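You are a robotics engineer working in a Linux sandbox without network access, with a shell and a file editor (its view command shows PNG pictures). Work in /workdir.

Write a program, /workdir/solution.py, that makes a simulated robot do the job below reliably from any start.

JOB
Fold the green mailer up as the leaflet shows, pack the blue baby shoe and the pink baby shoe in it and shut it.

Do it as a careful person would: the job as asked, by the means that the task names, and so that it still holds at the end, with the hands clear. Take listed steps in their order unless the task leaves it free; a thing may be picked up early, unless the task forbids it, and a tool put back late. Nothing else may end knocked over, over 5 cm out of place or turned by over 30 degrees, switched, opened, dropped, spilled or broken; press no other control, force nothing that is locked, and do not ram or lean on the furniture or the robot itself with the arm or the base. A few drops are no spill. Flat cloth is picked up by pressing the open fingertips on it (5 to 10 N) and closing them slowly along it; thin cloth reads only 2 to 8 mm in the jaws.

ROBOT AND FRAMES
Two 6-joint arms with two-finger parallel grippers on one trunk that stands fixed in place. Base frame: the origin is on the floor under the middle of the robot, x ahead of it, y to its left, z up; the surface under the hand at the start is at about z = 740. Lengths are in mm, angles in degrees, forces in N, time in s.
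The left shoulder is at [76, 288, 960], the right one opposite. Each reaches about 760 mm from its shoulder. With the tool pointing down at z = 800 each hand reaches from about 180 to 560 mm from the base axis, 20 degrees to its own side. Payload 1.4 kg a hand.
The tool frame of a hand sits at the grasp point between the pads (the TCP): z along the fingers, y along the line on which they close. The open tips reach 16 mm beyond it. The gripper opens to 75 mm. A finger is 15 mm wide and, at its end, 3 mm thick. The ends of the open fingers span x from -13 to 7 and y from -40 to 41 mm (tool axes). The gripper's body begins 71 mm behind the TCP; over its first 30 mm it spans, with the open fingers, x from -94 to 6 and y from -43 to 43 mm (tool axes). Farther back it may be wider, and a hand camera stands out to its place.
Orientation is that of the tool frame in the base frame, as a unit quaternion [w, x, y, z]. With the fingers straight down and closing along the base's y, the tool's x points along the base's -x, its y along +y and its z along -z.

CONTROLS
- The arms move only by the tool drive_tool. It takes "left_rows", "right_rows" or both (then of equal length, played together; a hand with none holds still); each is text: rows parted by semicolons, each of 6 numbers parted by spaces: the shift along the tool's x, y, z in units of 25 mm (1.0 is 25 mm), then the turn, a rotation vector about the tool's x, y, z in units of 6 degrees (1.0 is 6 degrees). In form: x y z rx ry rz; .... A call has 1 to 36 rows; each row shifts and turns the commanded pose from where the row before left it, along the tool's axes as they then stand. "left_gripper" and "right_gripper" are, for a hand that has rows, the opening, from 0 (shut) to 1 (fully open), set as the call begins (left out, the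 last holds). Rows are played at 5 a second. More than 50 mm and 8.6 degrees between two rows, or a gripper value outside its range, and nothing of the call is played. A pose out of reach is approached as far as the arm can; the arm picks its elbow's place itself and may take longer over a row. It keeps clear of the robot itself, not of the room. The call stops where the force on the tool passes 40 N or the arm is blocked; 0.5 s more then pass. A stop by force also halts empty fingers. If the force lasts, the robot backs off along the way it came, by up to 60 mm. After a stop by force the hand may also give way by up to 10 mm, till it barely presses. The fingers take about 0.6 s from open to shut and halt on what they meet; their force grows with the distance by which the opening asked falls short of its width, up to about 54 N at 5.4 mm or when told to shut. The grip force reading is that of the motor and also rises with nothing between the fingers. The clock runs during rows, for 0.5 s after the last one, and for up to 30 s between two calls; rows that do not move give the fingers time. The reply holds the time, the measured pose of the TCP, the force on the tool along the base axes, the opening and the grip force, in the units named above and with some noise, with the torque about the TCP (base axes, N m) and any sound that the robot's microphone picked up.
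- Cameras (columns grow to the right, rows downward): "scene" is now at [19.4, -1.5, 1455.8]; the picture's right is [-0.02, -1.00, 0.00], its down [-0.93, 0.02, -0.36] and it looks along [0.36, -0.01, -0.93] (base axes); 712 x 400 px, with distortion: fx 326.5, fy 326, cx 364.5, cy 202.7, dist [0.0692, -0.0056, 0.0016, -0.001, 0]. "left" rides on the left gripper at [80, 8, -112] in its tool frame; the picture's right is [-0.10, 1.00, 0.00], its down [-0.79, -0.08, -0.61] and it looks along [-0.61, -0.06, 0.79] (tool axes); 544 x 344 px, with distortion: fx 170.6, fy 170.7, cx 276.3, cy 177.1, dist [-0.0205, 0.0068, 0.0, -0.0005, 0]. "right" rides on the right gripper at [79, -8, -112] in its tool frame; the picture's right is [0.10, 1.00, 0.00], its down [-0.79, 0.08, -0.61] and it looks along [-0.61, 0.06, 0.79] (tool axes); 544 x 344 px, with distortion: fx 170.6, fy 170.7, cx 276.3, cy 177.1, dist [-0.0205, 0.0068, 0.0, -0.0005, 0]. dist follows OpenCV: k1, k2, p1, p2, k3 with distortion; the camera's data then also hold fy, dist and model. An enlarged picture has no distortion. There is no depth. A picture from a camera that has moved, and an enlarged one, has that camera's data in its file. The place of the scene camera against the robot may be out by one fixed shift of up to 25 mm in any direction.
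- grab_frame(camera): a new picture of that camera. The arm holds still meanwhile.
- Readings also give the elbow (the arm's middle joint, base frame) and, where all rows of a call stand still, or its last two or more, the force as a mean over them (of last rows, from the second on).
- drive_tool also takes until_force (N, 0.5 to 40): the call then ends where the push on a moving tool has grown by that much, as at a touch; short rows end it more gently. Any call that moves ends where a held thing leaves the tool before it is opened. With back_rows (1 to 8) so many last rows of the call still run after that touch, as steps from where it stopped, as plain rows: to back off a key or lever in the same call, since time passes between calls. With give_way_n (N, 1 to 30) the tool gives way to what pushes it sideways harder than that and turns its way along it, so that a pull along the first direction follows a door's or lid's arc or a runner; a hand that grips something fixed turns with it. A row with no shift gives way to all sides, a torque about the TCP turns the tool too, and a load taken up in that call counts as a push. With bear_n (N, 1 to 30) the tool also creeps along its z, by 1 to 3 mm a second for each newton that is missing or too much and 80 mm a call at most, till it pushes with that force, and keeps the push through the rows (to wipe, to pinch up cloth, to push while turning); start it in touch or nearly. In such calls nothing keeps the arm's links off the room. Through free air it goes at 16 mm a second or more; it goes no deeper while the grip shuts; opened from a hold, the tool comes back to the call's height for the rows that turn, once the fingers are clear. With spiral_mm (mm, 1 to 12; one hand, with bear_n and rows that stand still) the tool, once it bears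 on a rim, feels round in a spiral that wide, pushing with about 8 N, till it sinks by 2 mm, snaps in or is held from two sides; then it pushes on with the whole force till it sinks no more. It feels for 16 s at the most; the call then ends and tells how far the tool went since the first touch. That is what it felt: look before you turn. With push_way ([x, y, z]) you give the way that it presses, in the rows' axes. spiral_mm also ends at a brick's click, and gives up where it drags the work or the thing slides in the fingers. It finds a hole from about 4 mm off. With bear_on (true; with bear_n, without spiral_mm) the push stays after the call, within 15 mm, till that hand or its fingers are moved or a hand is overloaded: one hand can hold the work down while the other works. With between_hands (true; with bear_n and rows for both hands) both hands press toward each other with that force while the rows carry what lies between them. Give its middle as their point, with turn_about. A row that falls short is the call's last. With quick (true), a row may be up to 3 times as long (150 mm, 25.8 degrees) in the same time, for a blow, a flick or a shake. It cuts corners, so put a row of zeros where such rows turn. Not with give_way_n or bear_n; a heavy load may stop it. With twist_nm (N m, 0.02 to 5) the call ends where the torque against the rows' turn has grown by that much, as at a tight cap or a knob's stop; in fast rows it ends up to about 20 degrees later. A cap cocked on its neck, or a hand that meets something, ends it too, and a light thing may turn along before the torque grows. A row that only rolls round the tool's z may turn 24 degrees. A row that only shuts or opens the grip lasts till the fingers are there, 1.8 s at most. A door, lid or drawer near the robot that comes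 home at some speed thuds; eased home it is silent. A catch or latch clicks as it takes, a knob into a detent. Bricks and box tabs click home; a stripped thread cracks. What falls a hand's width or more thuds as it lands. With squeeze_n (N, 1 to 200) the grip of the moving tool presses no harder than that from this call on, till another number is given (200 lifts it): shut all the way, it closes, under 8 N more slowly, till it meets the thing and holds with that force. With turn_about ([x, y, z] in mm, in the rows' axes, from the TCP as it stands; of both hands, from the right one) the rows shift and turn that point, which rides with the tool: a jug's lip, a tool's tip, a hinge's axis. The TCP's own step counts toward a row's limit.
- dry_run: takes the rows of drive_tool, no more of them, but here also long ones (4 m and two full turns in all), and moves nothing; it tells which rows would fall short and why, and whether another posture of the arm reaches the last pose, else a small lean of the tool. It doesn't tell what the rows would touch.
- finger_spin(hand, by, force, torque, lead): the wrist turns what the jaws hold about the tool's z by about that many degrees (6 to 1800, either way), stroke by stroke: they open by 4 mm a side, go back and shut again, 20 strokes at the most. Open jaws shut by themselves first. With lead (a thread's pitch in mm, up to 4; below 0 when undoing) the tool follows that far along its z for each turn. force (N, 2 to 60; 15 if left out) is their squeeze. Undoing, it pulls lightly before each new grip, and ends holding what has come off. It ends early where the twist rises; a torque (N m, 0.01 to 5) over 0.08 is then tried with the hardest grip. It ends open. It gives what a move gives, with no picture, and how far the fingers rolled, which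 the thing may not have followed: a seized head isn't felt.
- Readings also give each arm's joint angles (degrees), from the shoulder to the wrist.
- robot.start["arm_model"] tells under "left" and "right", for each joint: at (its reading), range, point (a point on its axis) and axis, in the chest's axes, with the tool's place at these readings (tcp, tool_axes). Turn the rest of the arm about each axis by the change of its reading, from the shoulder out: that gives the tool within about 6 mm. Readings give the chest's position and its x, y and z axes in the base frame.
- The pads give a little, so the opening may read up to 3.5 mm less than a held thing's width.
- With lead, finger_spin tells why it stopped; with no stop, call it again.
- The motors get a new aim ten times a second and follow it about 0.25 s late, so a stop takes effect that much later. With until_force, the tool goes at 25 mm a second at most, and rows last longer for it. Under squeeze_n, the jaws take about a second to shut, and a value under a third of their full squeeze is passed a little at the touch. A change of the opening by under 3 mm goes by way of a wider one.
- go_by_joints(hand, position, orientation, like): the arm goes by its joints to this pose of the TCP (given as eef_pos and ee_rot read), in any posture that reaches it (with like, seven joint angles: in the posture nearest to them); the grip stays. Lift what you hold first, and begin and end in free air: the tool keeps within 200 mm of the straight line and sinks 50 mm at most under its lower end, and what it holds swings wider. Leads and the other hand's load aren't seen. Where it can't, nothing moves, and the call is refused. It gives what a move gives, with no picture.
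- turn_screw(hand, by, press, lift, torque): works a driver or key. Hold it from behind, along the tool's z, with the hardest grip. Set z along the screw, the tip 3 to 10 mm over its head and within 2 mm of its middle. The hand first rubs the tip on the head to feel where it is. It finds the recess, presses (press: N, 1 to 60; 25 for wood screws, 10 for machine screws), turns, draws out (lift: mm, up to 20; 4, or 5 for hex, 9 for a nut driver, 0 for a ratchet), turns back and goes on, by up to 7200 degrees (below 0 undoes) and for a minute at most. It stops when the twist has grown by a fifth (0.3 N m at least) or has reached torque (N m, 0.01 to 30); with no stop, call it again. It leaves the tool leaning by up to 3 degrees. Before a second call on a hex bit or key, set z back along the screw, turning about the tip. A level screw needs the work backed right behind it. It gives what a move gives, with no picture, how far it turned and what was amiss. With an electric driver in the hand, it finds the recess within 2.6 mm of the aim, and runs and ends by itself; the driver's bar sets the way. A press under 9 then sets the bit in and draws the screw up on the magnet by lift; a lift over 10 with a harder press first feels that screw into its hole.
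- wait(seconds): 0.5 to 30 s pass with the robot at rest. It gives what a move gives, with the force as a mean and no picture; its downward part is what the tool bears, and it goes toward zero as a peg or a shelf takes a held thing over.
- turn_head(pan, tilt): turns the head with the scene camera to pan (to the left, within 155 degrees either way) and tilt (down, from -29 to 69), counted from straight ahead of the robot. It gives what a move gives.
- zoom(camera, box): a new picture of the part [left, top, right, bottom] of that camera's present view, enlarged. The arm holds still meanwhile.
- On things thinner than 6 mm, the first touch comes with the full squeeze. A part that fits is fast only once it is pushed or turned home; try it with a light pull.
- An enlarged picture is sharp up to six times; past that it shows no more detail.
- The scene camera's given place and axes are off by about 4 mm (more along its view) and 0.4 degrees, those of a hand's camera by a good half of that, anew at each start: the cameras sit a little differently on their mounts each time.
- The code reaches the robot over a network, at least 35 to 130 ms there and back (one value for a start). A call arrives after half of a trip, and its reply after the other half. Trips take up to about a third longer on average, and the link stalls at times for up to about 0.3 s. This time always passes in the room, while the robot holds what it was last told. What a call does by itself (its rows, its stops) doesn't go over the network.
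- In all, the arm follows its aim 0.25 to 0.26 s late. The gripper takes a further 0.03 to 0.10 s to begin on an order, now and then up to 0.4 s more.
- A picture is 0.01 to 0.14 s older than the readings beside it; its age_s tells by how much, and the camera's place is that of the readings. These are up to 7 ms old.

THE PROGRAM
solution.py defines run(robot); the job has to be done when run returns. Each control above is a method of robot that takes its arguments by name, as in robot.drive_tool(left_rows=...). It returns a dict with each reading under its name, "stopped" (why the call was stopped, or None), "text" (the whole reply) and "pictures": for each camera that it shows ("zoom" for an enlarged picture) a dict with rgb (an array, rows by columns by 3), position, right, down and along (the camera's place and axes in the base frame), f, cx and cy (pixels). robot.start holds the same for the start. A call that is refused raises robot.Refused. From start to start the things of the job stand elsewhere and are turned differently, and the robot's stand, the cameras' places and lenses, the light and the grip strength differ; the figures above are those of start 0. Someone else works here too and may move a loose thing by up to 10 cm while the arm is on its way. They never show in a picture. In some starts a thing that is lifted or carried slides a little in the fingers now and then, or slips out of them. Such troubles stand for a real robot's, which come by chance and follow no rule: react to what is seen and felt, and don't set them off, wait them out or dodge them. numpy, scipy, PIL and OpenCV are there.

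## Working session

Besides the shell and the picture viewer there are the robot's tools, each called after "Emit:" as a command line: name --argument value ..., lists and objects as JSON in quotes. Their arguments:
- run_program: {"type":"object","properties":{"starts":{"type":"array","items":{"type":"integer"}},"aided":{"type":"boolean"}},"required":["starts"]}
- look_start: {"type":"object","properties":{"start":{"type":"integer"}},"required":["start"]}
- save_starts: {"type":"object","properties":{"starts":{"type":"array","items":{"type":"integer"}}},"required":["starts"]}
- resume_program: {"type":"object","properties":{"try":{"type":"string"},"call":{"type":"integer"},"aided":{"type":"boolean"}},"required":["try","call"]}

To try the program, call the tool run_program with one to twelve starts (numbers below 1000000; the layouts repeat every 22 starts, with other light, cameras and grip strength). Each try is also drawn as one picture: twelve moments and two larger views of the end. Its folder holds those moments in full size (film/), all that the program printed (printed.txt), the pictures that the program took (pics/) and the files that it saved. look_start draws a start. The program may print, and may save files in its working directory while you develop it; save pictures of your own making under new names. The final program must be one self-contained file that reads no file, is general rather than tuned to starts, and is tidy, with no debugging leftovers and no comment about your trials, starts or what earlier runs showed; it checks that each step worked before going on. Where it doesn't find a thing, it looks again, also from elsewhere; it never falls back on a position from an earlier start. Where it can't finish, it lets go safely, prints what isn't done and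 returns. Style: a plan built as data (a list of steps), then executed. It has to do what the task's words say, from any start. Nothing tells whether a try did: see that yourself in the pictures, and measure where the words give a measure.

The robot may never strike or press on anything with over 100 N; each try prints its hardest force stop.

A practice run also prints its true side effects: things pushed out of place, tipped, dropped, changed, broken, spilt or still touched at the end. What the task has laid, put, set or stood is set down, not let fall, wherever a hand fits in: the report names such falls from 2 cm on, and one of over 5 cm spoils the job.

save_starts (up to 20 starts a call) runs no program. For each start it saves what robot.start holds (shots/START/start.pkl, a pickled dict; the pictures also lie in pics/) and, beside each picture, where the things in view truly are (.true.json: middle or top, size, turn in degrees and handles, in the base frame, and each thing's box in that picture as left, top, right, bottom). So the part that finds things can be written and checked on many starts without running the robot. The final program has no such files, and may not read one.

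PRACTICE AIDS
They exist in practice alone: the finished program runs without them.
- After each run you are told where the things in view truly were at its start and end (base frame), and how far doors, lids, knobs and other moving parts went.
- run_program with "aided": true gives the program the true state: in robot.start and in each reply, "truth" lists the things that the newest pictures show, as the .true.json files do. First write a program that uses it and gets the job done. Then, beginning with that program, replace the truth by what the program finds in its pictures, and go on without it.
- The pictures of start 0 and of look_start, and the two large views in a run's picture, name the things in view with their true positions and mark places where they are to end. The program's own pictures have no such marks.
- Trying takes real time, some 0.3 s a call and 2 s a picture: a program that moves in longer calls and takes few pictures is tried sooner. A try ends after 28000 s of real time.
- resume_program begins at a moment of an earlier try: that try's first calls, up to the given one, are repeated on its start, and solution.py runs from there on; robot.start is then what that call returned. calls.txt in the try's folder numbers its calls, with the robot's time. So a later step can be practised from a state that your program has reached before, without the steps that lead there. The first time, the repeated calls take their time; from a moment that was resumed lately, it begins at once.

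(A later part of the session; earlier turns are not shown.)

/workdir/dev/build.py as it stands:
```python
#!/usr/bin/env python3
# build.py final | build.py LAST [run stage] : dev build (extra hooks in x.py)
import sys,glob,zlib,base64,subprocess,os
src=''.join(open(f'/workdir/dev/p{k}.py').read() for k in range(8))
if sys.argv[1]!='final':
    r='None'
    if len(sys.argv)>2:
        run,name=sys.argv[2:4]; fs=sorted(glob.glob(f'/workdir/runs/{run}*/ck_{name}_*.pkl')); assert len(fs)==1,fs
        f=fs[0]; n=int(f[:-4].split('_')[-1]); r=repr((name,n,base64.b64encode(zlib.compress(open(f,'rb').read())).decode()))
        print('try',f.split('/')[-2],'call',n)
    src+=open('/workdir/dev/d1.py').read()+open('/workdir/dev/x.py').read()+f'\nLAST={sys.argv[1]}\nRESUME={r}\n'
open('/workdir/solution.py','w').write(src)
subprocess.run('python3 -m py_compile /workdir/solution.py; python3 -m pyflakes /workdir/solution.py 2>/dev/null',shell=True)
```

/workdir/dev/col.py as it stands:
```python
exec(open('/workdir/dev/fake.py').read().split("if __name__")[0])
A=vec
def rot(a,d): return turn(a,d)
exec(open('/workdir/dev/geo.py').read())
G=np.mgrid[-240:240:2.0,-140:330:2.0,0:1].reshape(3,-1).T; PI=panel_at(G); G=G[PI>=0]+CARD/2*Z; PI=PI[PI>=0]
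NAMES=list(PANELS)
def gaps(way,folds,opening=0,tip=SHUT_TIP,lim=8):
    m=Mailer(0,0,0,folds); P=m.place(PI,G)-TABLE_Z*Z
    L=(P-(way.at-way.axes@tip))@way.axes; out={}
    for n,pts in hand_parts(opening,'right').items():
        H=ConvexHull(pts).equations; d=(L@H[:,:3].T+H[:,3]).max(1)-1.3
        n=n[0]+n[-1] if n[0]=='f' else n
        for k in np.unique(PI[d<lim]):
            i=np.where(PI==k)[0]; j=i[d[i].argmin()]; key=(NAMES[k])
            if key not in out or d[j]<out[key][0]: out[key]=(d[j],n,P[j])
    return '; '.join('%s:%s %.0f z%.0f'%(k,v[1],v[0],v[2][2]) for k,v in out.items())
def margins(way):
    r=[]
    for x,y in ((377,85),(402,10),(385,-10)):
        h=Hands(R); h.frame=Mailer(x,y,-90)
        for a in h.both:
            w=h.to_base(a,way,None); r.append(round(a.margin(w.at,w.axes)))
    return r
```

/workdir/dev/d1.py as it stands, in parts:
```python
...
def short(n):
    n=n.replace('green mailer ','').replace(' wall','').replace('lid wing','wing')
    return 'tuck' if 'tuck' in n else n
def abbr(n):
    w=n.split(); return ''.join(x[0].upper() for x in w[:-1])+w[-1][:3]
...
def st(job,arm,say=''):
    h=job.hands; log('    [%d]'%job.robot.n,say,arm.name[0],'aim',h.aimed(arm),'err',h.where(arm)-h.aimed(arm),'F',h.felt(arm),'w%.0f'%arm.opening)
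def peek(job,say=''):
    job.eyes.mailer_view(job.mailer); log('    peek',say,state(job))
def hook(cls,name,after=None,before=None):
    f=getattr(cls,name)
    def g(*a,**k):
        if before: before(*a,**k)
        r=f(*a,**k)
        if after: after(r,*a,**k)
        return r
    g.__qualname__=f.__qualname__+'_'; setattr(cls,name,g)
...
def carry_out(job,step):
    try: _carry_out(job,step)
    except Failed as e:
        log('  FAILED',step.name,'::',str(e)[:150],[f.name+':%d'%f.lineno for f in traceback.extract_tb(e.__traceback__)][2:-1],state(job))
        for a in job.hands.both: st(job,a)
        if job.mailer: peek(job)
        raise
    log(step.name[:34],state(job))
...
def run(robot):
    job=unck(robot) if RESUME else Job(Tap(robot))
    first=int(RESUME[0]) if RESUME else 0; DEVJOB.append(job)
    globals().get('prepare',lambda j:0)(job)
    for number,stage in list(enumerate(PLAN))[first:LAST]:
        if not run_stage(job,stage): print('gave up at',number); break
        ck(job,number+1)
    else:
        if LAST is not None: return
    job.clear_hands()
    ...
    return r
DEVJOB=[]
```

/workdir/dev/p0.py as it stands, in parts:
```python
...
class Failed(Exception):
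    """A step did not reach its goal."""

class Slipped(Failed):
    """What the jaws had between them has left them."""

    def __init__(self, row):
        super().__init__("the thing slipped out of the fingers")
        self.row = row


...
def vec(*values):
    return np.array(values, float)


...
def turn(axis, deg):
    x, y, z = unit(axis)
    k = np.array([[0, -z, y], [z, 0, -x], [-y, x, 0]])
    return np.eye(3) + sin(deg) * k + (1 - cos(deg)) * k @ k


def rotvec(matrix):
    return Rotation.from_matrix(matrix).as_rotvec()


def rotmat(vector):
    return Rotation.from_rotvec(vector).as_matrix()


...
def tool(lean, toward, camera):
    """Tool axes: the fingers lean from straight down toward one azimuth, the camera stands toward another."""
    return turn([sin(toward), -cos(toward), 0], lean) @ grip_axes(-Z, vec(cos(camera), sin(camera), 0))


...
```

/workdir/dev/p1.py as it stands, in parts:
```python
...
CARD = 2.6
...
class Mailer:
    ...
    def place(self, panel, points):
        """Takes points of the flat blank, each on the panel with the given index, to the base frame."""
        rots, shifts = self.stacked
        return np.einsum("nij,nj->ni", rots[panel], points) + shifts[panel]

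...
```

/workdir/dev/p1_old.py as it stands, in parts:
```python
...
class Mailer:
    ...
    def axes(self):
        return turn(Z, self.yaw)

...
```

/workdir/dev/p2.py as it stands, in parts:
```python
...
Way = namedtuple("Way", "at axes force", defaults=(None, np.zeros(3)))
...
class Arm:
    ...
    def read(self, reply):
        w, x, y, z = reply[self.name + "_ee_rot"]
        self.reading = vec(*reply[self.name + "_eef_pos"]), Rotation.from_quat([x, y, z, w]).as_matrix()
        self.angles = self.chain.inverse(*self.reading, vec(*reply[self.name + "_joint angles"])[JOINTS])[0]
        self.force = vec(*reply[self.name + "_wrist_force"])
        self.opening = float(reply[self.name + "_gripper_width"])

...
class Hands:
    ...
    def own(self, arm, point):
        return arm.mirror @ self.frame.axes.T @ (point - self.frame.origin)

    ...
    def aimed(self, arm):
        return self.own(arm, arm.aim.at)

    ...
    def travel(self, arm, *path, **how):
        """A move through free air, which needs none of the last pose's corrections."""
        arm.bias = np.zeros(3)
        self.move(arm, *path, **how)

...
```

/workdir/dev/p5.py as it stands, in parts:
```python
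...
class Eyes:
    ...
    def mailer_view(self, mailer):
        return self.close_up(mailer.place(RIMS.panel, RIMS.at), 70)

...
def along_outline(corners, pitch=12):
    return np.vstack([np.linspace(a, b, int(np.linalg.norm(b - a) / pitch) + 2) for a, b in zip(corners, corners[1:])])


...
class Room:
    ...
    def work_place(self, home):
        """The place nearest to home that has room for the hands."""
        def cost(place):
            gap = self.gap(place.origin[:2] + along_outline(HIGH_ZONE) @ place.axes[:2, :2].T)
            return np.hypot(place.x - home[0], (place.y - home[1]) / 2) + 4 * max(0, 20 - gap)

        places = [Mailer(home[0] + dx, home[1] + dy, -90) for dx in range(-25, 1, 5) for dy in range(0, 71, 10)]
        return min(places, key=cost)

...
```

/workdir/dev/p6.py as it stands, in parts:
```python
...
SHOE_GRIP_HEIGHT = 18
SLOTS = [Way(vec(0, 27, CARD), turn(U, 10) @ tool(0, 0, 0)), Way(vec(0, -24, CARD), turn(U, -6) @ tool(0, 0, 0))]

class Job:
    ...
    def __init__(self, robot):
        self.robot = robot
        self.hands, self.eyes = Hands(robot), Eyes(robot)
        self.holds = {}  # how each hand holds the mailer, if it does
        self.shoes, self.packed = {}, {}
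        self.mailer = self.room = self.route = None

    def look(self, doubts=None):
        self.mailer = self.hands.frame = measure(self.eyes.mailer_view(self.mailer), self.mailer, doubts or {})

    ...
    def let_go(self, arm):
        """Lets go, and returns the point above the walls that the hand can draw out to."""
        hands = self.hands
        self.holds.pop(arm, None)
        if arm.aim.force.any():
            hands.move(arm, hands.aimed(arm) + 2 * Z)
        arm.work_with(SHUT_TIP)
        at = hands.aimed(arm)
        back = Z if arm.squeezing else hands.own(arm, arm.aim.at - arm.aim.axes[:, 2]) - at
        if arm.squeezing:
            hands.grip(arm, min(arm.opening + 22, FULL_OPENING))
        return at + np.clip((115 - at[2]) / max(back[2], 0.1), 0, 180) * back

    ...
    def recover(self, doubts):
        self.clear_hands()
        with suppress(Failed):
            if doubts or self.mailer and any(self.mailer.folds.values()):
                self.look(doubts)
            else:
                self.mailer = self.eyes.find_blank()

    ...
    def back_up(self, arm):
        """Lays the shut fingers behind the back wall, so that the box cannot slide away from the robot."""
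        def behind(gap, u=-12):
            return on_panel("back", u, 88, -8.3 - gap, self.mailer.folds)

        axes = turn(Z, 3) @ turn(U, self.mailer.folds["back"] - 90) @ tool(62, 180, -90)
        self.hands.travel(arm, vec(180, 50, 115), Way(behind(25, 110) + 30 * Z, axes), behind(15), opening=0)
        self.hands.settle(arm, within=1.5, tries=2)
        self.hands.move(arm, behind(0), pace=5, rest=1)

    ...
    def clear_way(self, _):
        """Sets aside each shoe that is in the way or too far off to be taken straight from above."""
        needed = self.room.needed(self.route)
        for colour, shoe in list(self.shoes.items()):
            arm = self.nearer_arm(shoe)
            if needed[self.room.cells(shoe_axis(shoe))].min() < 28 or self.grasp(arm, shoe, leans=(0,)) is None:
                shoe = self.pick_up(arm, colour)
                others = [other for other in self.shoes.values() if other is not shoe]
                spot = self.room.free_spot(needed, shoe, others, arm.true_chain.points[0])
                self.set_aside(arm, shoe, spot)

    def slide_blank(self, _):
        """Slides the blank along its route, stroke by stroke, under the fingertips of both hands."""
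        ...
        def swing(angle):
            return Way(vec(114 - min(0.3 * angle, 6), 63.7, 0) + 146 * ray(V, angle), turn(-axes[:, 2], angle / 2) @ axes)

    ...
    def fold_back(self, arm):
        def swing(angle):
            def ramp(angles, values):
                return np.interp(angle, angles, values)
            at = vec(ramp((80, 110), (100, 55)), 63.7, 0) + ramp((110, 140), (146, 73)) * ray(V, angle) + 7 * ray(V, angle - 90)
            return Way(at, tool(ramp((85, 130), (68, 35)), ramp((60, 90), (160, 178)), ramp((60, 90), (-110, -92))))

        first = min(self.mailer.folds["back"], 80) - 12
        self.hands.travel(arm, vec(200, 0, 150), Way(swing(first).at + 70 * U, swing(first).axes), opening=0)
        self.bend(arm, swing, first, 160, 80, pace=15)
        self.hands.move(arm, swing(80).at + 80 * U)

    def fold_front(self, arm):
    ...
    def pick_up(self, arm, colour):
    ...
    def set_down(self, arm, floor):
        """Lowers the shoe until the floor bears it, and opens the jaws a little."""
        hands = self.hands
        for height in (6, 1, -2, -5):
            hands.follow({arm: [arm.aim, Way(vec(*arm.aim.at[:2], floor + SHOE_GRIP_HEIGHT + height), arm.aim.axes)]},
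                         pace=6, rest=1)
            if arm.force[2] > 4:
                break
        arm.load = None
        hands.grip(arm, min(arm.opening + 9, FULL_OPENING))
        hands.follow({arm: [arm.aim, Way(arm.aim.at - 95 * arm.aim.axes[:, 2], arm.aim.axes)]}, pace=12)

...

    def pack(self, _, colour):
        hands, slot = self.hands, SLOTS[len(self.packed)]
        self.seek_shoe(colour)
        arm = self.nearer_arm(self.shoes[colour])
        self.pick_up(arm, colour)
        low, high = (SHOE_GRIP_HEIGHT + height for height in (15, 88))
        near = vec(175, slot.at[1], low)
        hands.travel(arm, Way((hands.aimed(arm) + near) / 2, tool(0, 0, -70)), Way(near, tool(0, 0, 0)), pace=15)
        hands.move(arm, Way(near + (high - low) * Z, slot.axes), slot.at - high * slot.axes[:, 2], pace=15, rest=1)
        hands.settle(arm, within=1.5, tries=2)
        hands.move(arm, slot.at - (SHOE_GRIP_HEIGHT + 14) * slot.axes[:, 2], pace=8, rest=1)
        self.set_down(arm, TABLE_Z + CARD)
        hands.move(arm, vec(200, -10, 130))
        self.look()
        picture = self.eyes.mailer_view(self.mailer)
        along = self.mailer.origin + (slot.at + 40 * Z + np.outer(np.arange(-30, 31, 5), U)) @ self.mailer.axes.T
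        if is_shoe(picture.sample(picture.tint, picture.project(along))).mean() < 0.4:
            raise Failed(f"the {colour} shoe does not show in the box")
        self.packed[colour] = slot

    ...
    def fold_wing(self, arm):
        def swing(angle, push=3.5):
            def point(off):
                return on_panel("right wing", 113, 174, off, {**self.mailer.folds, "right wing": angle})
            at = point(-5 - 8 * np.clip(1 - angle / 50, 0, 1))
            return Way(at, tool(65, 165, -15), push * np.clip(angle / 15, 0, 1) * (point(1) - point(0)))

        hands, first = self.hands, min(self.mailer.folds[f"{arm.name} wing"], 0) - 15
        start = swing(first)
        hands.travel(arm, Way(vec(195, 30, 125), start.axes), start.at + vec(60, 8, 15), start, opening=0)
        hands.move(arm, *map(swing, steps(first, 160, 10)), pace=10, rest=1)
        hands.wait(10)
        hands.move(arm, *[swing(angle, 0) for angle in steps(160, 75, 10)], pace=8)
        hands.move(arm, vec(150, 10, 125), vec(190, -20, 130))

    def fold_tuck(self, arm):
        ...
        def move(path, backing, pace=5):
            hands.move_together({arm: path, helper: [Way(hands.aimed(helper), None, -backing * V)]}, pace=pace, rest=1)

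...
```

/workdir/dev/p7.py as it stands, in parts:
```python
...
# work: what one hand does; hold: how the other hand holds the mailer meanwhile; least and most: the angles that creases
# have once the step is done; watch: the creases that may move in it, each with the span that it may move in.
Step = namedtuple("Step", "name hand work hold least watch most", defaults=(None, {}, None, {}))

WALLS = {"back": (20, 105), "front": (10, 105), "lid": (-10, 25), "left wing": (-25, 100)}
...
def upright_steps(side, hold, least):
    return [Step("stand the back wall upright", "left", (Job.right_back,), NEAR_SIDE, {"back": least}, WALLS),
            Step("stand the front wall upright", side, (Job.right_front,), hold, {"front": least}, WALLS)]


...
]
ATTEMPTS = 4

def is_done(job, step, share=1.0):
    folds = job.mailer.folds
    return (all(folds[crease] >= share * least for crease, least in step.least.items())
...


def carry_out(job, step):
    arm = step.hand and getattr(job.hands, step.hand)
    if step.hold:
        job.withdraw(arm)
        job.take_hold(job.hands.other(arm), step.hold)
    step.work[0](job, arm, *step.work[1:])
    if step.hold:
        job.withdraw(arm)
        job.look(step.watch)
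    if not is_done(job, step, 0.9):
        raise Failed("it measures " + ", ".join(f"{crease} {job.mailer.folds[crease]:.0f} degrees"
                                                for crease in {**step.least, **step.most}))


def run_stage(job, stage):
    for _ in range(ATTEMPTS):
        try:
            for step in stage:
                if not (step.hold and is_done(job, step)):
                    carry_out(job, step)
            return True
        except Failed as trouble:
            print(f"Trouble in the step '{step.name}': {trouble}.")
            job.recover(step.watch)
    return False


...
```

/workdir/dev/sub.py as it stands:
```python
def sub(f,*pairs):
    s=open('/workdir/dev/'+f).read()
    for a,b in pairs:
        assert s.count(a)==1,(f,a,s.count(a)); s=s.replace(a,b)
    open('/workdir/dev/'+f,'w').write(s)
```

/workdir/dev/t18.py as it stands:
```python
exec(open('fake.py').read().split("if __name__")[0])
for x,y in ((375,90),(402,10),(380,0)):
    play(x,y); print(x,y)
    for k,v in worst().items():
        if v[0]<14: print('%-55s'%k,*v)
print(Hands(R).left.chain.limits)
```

```bash
cd /workdir/dev; cat > e2.py <<'E'
from sub import sub
sub('p6.py',
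('''        self.hands.move(arm, swing(80).at + 80 * U)
''','''        self.hands.move(arm, Way(swing(80).at + 65 * U, tool(55, 160, -110)))
'''),
('''        axes = turn(Z, 3) @ turn(U, self.mailer.folds["back"] - 90) @ tool(62, 180, -90)
        self.hands.travel(arm, vec(180, 50, 115), Way(behind(25, 110) + 30 * Z, axes), behind(15), opening=0)
''','''        steep, flat = (turn(Z, 3) @ turn(U, self.mailer.folds["back"] - 90) @ tool(lean, 180, -90) for lean in (45, 62))
        self.hands.travel(arm, vec(180, 50, 115), Way(behind(28, 110) + 30 * Z, steep), Way(behind(15), flat), opening=0)
'''),
('''Way(vec(195, 30, 125), start.axes), start.at + vec(60, 8, 15), start, opening=0)''',
 '''Way(vec(195, 30, 125), tool(55, 165, -35)), Way(start.at + vec(55, 8, 15), start.axes), start, opening=0)'''),
('''        hands.move(arm, vec(150, 10, 125), vec(190, -20, 130))
''','''        hands.move(arm, vec(150, 10, 125))
'''),
('for height in (6, 1, -2, -5):','for height in (6, 1, -2, -5, -8):'),
('''        self.pick_up(arm, colour)
        low, high = (SHOE_GRIP_HEIGHT + height for height in (15, 88))
        near = vec(175, slot.at[1], low)
        hands.travel(arm, Way((hands.aimed(arm) + near) / 2, tool(0, 0, -70)), Way(near, tool(0, 0, 0)), pace=15)
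        hands.move(arm, Way(near + (high - low) * Z, slot.axes), slot.at - high * slot.axes[:, 2], pace=15, rest=1)
''','''        self.pick_up(arm, colour)
        self.bring_beside(arm, [shoe for other, shoe in self.shoes.items() if other not in (colour, *self.packed)])
        self.look()
        over = slot.at - (SHOE_GRIP_HEIGHT + 88) * slot.axes[:, 2]
        hands.move(arm, vec(240, -10, over[2]), Way(vec(150, -10, over[2]), slot.axes), over, pace=15, rest=1)
'''),
('''    def pack(self, _, colour):
''','''    def bring_beside(self, arm, others):
        """Carries a shoe round the wing to beside the box and turns it there; it goes over any shoe on the way."""
        hands, at = self.hands, self.hands.aimed(arm)
        path = np.array([at, vec(max(at[0], 270), min(at[1], 120), 0), vec(270, -10, 0)])
        lane = along_outline(path[:, :2])
        path[:, 2] = at[2] + 55 * any(cdist(lane, [hands.own(arm, shoe.at)[:2]]).min() < 125 for shoe in others)
        hands.travel(arm, path[0], Way(path[1], tool(0, 0, -70)), Way(path[2], tool(0, 0, 0)), pace=15)

    def pack(self, _, colour):
'''),
)
sub('p5.py',
('''        """The place nearest to home that has room for the hands."""
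''','''        """The place nearest to home that has room for the hands, and the front flap's edge off the table's."""
'''),
('''            return np.hypot(place.x - home[0], (place.y - home[1]) / 2) + 4 * max(0, 20 - gap)
''','''            flush = max(0, 15 - abs(place.x - 136 - self.front - 4))
            return np.hypot(place.x - home[0], (place.y - home[1]) / 2) + 4 * max(0, 20 - gap) + 8 * flush
'''),
('for dx in range(-25, 1, 5)','for dx in range(-24, 13, 4)'),
)
E
python3 e2.py; python3 t18.py; grep -l "work_place" t*.py
```

```text
375 90
park                                                    6 l 4 [ 312.5  119.3 1001.6]
fold the left front ear in                              10 l 4 [331.3 352.3 864.2]
fold the tuck                                           2 l 4 [459.1 250.7 857.3]
402 10
park                                                    6 l 4 [ 312.5  119.3 1001.6]
380 0
park                                                    6 l 4 [ 312.5  119.3 1001.6]
fold the tuck                                           11 r 4 [424.  -21.7 937.7]
[[-148.  173.]
 [ -88.  118.]
 [   2.  175.]
 [ -88.   88.]
 [   2.  178.]
 [-118.  118.]]
```

```bash
cd /workdir/dev; cat > e3.py <<'E'
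from sub import sub
sub('p6.py',('0, 180) * back','0, 150) * back'))
sub('p0.py',('''class Slipped(Failed):''','''class FellShort(Failed):
    """A step went as planned, but left a crease short of its angle."""


class Slipped(Failed):'''))
sub('p7.py',
('''# have once the step is done; watch: the creases that may move in it, each with the span that it may move in.
Step = namedtuple("Step", "name hand work hold least watch most", defaults=(None, {}, None, {}))''',
'''# have once the step is done; watch: the creases that may move in it, each with the span that it may move in; enough: the
# share of those angles with which the work can go on.
Step = namedtuple("Step", "name hand work hold least watch most enough", defaults=(None, {}, None, {}, 0.9))'''),
('{"back": least}, WALLS)','{"back": least}, WALLS, enough=0.75)'),
('{"front": least}, WALLS)','{"front": least}, WALLS, enough=0.75)'),
('ATTEMPTS = 4','ATTEMPTS = 5'),
('''    if not is_done(job, step, 0.9):
        raise Failed("it measures " + ", ".join(f"{crease} {job.mailer.folds[crease]:.0f} degrees"
                                                for''','''    if not is_done(job, step, step.enough):
        raise FellShort("it measures " + ", ".join(f"{crease} {job.mailer.folds[crease]:.0f} degrees"
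                                                   for'''),
('''            job.recover(step.watch)
''','''            if not isinstance(trouble, FellShort):
                job.recover(step.watch)
'''))
sub('d1.py',
('''        if not run_stage(job,stage): print('gave up at',number); break
''','''        if not run_stage(job,stage):
            print('gave up at',number)
            if not(KEEP_GOING and number>=15): break
'''),
('DEVJOB=[]','DEVJOB=[]; KEEP_GOING=False'),
('''        for a in job.hands.both: st(job,a)
        if job.mailer: peek(job)
''','''        if not isinstance(e,FellShort):
            for a in job.hands.both: st(job,a)
            if job.mailer: peek(job)
'''))
E
python3 e3.py; cat > x.py <<'E'
ATTEMPTS=3; KEEP_GOING=True
def cam(job,arm): job.robot.grab_frame(camera=arm.name)
hook(Job,'raise_side',lambda r,j,a: (peek(j,'raised'),cam(j,a)))
hook(Job,'seat',lambda r,j,a,s: (peek(j,'seated %s w%.0f'%(r,a.opening))),lambda j,a,s: (peek(j,'seat'),cam(j,a)))
def _after_move(r,h,*a,**k):
    fn=[f.name for f in traceback.extract_stack()]
    for n in ('fold_wing','fold_tuck','shut_lid'):
        if n in fn and 'withdraw' not in fn:
            j=DEVJOB[0]; j.eyes.mailer_view(j.mailer); T=j.robot.truth
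            with open('lid.txt','a') as f: print(j.robot.n,n,{abbr(short(k)):round(v['now']) for k,v in T.items() if 'now' in v and k in j.robot.fresh and any(w in k for w in('lid','tuck','back wall'))},T['green mailer']['centre'][:2],T['green mailer']['yaw'],file=f)
hook(Hands,'move_together',_after_move)
E
cat > t25.py <<'E'
exec(open('col.py').read())
BOX={**{f'{s} {p}':90 for s in('left','right') for p in('outer','top','inner','front ear','back ear')},'front':90,'back':90}
for wing,lid in ((0,0),(20,8)):
  folds={**BOX,'right wing':wing,'lid':lid}
  print('wing',wing,'lid',lid)
  for slot in SLOTS:
    over=slot.at-(106)*slot.axes[:,2]
    P=[Way(vec(270,120,33),tool(0,0,-70)),Way(vec(270,-10,33),tool(0,0,0)),Way(vec(240,-10,over[2]),tool(0,0,0)),Way(vec(150,-10,over[2]),slot.axes),Way(over,slot.axes),Way(slot.at-18*slot.axes[:,2],slot.axes)]
    for a,b in zip(P,P[1:]):
        for t in (0.25,0.5,0.75,1):
            w=Way(a.at+t*(b.at-a.at),a.axes@rotmat(t*rotvec(a.axes.T@b.axes)))
            g=gaps(w,folds,44,lim=10)
            if g or min(margins(w))<12: print(w.at,g,margins(w))
E
python3 t25.py
```

```text
wing 0 lid 0
[  0.    8.6 107. ]  [41, 10, 30, 27, 29, 32]
[ 0.  16.2 63.7] lid:f1 8 z154; left wing:f1 8 z154 [49, 19, 37, 34, 36, 39]
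[ 0.  20.1 42. ] lid:f1 5 z128; left wing:f1 5 z128 [52, 22, 40, 37, 39, 42]
[ 0.  23.9 20.3] back:f1 8 z72; lid:f1 2 z104; left wing:f1 3 z104 [56, 25, 43, 40, 42, 45]
[150. -10. 108.] lid:f1 10 z184; right wing:f1 10 z184 [30, 21, 25, 24, 26, 27]
[ 75.  -11.5 108. ]  [28, 11, 20, 17, 20, 22]
[ 37.5 -12.2 108. ]  [26, -1, 16, 13, 16, 18]
[  0.  -12.9 108. ]  [23, -99, 10, 5, 9, 13]
[  0.  -15.2  86.1]  [27, -99, 15, 10, 14, 18]
[  0.  -17.5  64.3]  [32, -99, 19, 15, 19, 22]
[  0.  -19.8  42.4]  [36, -99, 23, 20, 23, 26]
[  0.  -22.1  20.5] front:f1 5 z74 [40, 3, 27, 24, 27, 30]
wing 20 lid 8
[195. -10. 107.] right wing:f1 5 z164 [40, 38, 41, 40, 42, 42]
[172.5 -10.  107. ] right wing:f1 5 z164 [45, 39, 44, 43, 44, 45]
[150. -10. 107.] right wing:f1 7 z164 [49, 40, 46, 44, 45, 47]
[112.5  -5.4 107. ] right wing:f1 5 z168 [48, 36, 43, 41, 43, 44]
[ 75.   -0.7 107. ] lid:f1 9 z194; tuck:f1 8 z196; right wing:f2 7 z180 [46, 30, 40, 38, 39, 41]
[ 37.5   3.9 107. ] lid:f1 5 z192; tuck:f2 7 z196 [44, 23, 35, 33, 34, 37]
[  0.    8.6 107. ] lid:f1 1 z188; tuck:f2 2 z196; left wing:f1 5 z188 [41, 10, 30, 27, 29, 32]
[ 0.  12.4 85.3] lid:f1 1 z167; left wing:f2 2 z175; tuck:body 6 z196 [45, 15, 34, 30, 32, 35]
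[ 0.  16.2 63.7] lid:f1 0 z145; left wing:f2 1 z153; tuck:body2 8 z196 [49, 19, 37, 34, 36, 39]
[ 0.  20.1 42. ] lid:f2 -0 z121; left wing:f2 0 z133 [52, 22, 40, 37, 39, 42]
[ 0.  23.9 20.3] back:f1 8 z72; lid:f2 -1 z101; left wing:body -1 z111 [56, 25, 43, 40, 42, 45]
[195. -10. 108.] right wing:f1 2 z164 [34, 28, 31, 30, 31, 32]
[172.5 -10.  108. ] right wing:f1 -9 z164; lid:body 2 z185; tuck:body 8 z196 [32, 25, 28, 27, 29, 29]
[150. -10. 108.] right wing:f1 -11 z166; lid:body -3 z194; tuck:body -3 z196 [30, 21, 25, 24, 26, 27]
[112.5 -10.7 108. ] right wing:f1 -6 z169; lid:body -2 z194; tuck:body -3 z196 [29, 17, 23, 21, 23, 25]
[ 75.  -11.5 108. ] lid:body -1 z194; right wing:f2 -1 z186; tuck:body -2 z196 [28, 11, 20, 17, 20, 22]
[ 37.5 -12.2 108. ] lid:body -1 z194; tuck:body -1 z198 [26, -1, 16, 13, 16, 18]
[  0.  -12.9 108. ] lid:body -0 z194; left wing:f2 1 z188; tuck:body -1 z198 [23, -99, 10, 5, 9, 13]
[  0.  -15.2  86.1] lid:body 3 z181; left wing:body 3 z181; tuck:body2 4 z202 [27, -99, 15, 10, 14, 18]
[  0.  -17.5  64.3] lid:body 8 z163; left wing:body 8 z163; tuck:motor 4 z260 [32, -99, 19, 15, 19, 22]
[  0.  -19.8  42.4] tuck:motor 8 z246 [36, -99, 23, 20, 23, 26]
[  0.  -22.1  20.5] front:f1 5 z74 [40, 3, 27, 24, 27, 30]
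```

```bash
cd /workdir/dev; cat > e4.py <<'E'
from sub import sub
sub('p6.py',
('''SLOTS = [Way(vec(0, 27, CARD), turn(U, 10) @ tool(0, 0, 0)), Way(vec(0, -24, CARD), turn(U, -6) @ tool(0, 0, 0))]''',
'''# For each shoe's place in the box: the pose of the hand above it and the one in it.
SLOTS = [[Way(vec(0, v, z), turn(V, 8) @ turn(U, toward_robot) @ tool(0, 0, 0)) for v, z, toward_robot in slot]
         for slot in (((5, 110, 13), (22, 38, 12)), ((-23, 110, 5), (-23, 38, -3)))]'''),
('''        hands, slot = self.hands, SLOTS[len(self.packed)]
''','''        hands, (above, slot) = self.hands, SLOTS[len(self.packed)]
'''),
('''        over = slot.at - (SHOE_GRIP_HEIGHT + 88) * slot.axes[:, 2]
        hands.move(arm, vec(240, -10, over[2]), Way(vec(150, -10, over[2]), slot.axes), over, pace=15, rest=1)
''','''        hands.move(arm, *[Way(vec(u, -25, above.at[2]), above.axes) for u in (240, 100)], above, pace=15, rest=1)
'''),
('''        hands.move(arm, slot.at - (SHOE_GRIP_HEIGHT + 14) * slot.axes[:, 2], pace=8, rest=1)
''','''        hands.move(arm, slot, pace=8, rest=1)
'''),
('''        hands.move(arm, vec(200, -10, 130))
        self.look()
''','''        hands.move(arm, Way(vec(100, -25, 120), above.axes), vec(220, -20, 130))
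        self.look()
'''),
('(slot.at + 40 * Z + np.outer','(slot.at + np.outer'),
('self.packed[colour] = slot','self.packed.add(colour)'),
('self.shoes, self.packed = {}, {}','self.shoes, self.packed = {}, set()'),
('for height in (6, 1, -2, -5, -8):','for height in (8, 4, 1, -2, -5, -8):'),
)
E
python3 e4.py; cat > t25.py <<'E'
exec(open('col.py').read())
BOX={**{f'{s} {p}':90 for s in('left','right') for p in('outer','top','inner','front ear','back ear')},'front':90,'back':90}
for wing,lid in ((0,0),(15,5)):
  folds={**BOX,'right wing':wing,'lid':lid}
  print('wing',wing,'lid',lid)
  for above,slot in SLOTS:
    low=Way(vec(*slot.at[:2],22),slot.axes)
    P=[Way(vec(270,-10,33),tool(0,0,0)),*[Way(vec(u, -25, above.at[2]), above.axes) for u in (240, 100)], above,slot,low,Way(low.at-95*slot.axes[:,2],slot.axes),Way(vec(100,-25,120),above.axes)]
    for a,b in zip(P,P[1:]):
        for t in (0.5,1):
            w=Way(a.at+t*(b.at-a.at),a.axes@rotmat(t*rotvec(a.axes.T@b.axes)))
            g=gaps(w,folds,44,lim=6)
            if g or min(margins(w))<12: print(w.at,g,margins(w))
E
python3 t25.py
```

```text
wing 0 lid 0
[ 0. 22. 38.] lid:f1 6 z138 [63, 41, 53, 51, 53, 55]
[ 0. 22. 30.] lid:f1 6 z130 [65, 42, 54, 52, 54, 56]
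[ 0. 22. 22.] lid:f1 6 z122 [66, 44, 56, 53, 55, 58]
[  0. -23.  30.] front:f1 4 z74 [49, 29, 40, 38, 40, 42]
[  0. -23.  22.] front:f1 1 z74 [51, 30, 41, 39, 41, 44]
wing 15 lid 5
[ 0. 22. 38.] lid:f1 2 z131; left wing:body 3 z139 [63, 41, 53, 51, 53, 55]
[ 0. 22. 30.] lid:f1 2 z123; left wing:body 4 z131 [65, 42, 54, 52, 54, 56]
[ 0. 22. 22.] lid:f1 3 z117; left wing:body 5 z123 [66, 44, 56, 53, 55, 58]
[  0. -23.  30.] front:f1 4 z74 [49, 29, 40, 38, 40, 42]
[  0. -23.  22.] front:f1 1 z74 [51, 30, 41, 39, 41, 44]
```

```bash
cd /workdir/dev; python3 t18.py | head -8; ./build.py None; cat lg.sh
```

```text
375 90
park                                                    6 l 4 [ 312.5  119.3 1001.6]
fold the left front ear in                              10 l 4 [331.3 352.3 864.2]
fold the tuck                                           12 l 4 [457.2 224.3 843.2]
402 10
park                                                    6 l 4 [ 312.5  119.3 1001.6]
380 0
park                                                    6 l 4 [ 312.5  119.3 1001.6]
#!/bin/bash
# lg.sh RUN [first step pattern]: compact logs
for d in /workdir/runs/$1_start*; do echo "== ${d##*/}"; grep -v -e errors -e '^find' -e '^learn' -e '  stroke' -e '  picked' -e '  set down' -e '^    \[' -e '^  front' -e 'peek' $d/log.txt | sed -n "/${2:-.}/,\$p" | sed -E 's/lift the edge of the /pry /; s/ the / /g; s/a move was cut short //; s/, approached as far as arm can//' | tr -s ' ' | cut -c1-${3:-200}; done
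```

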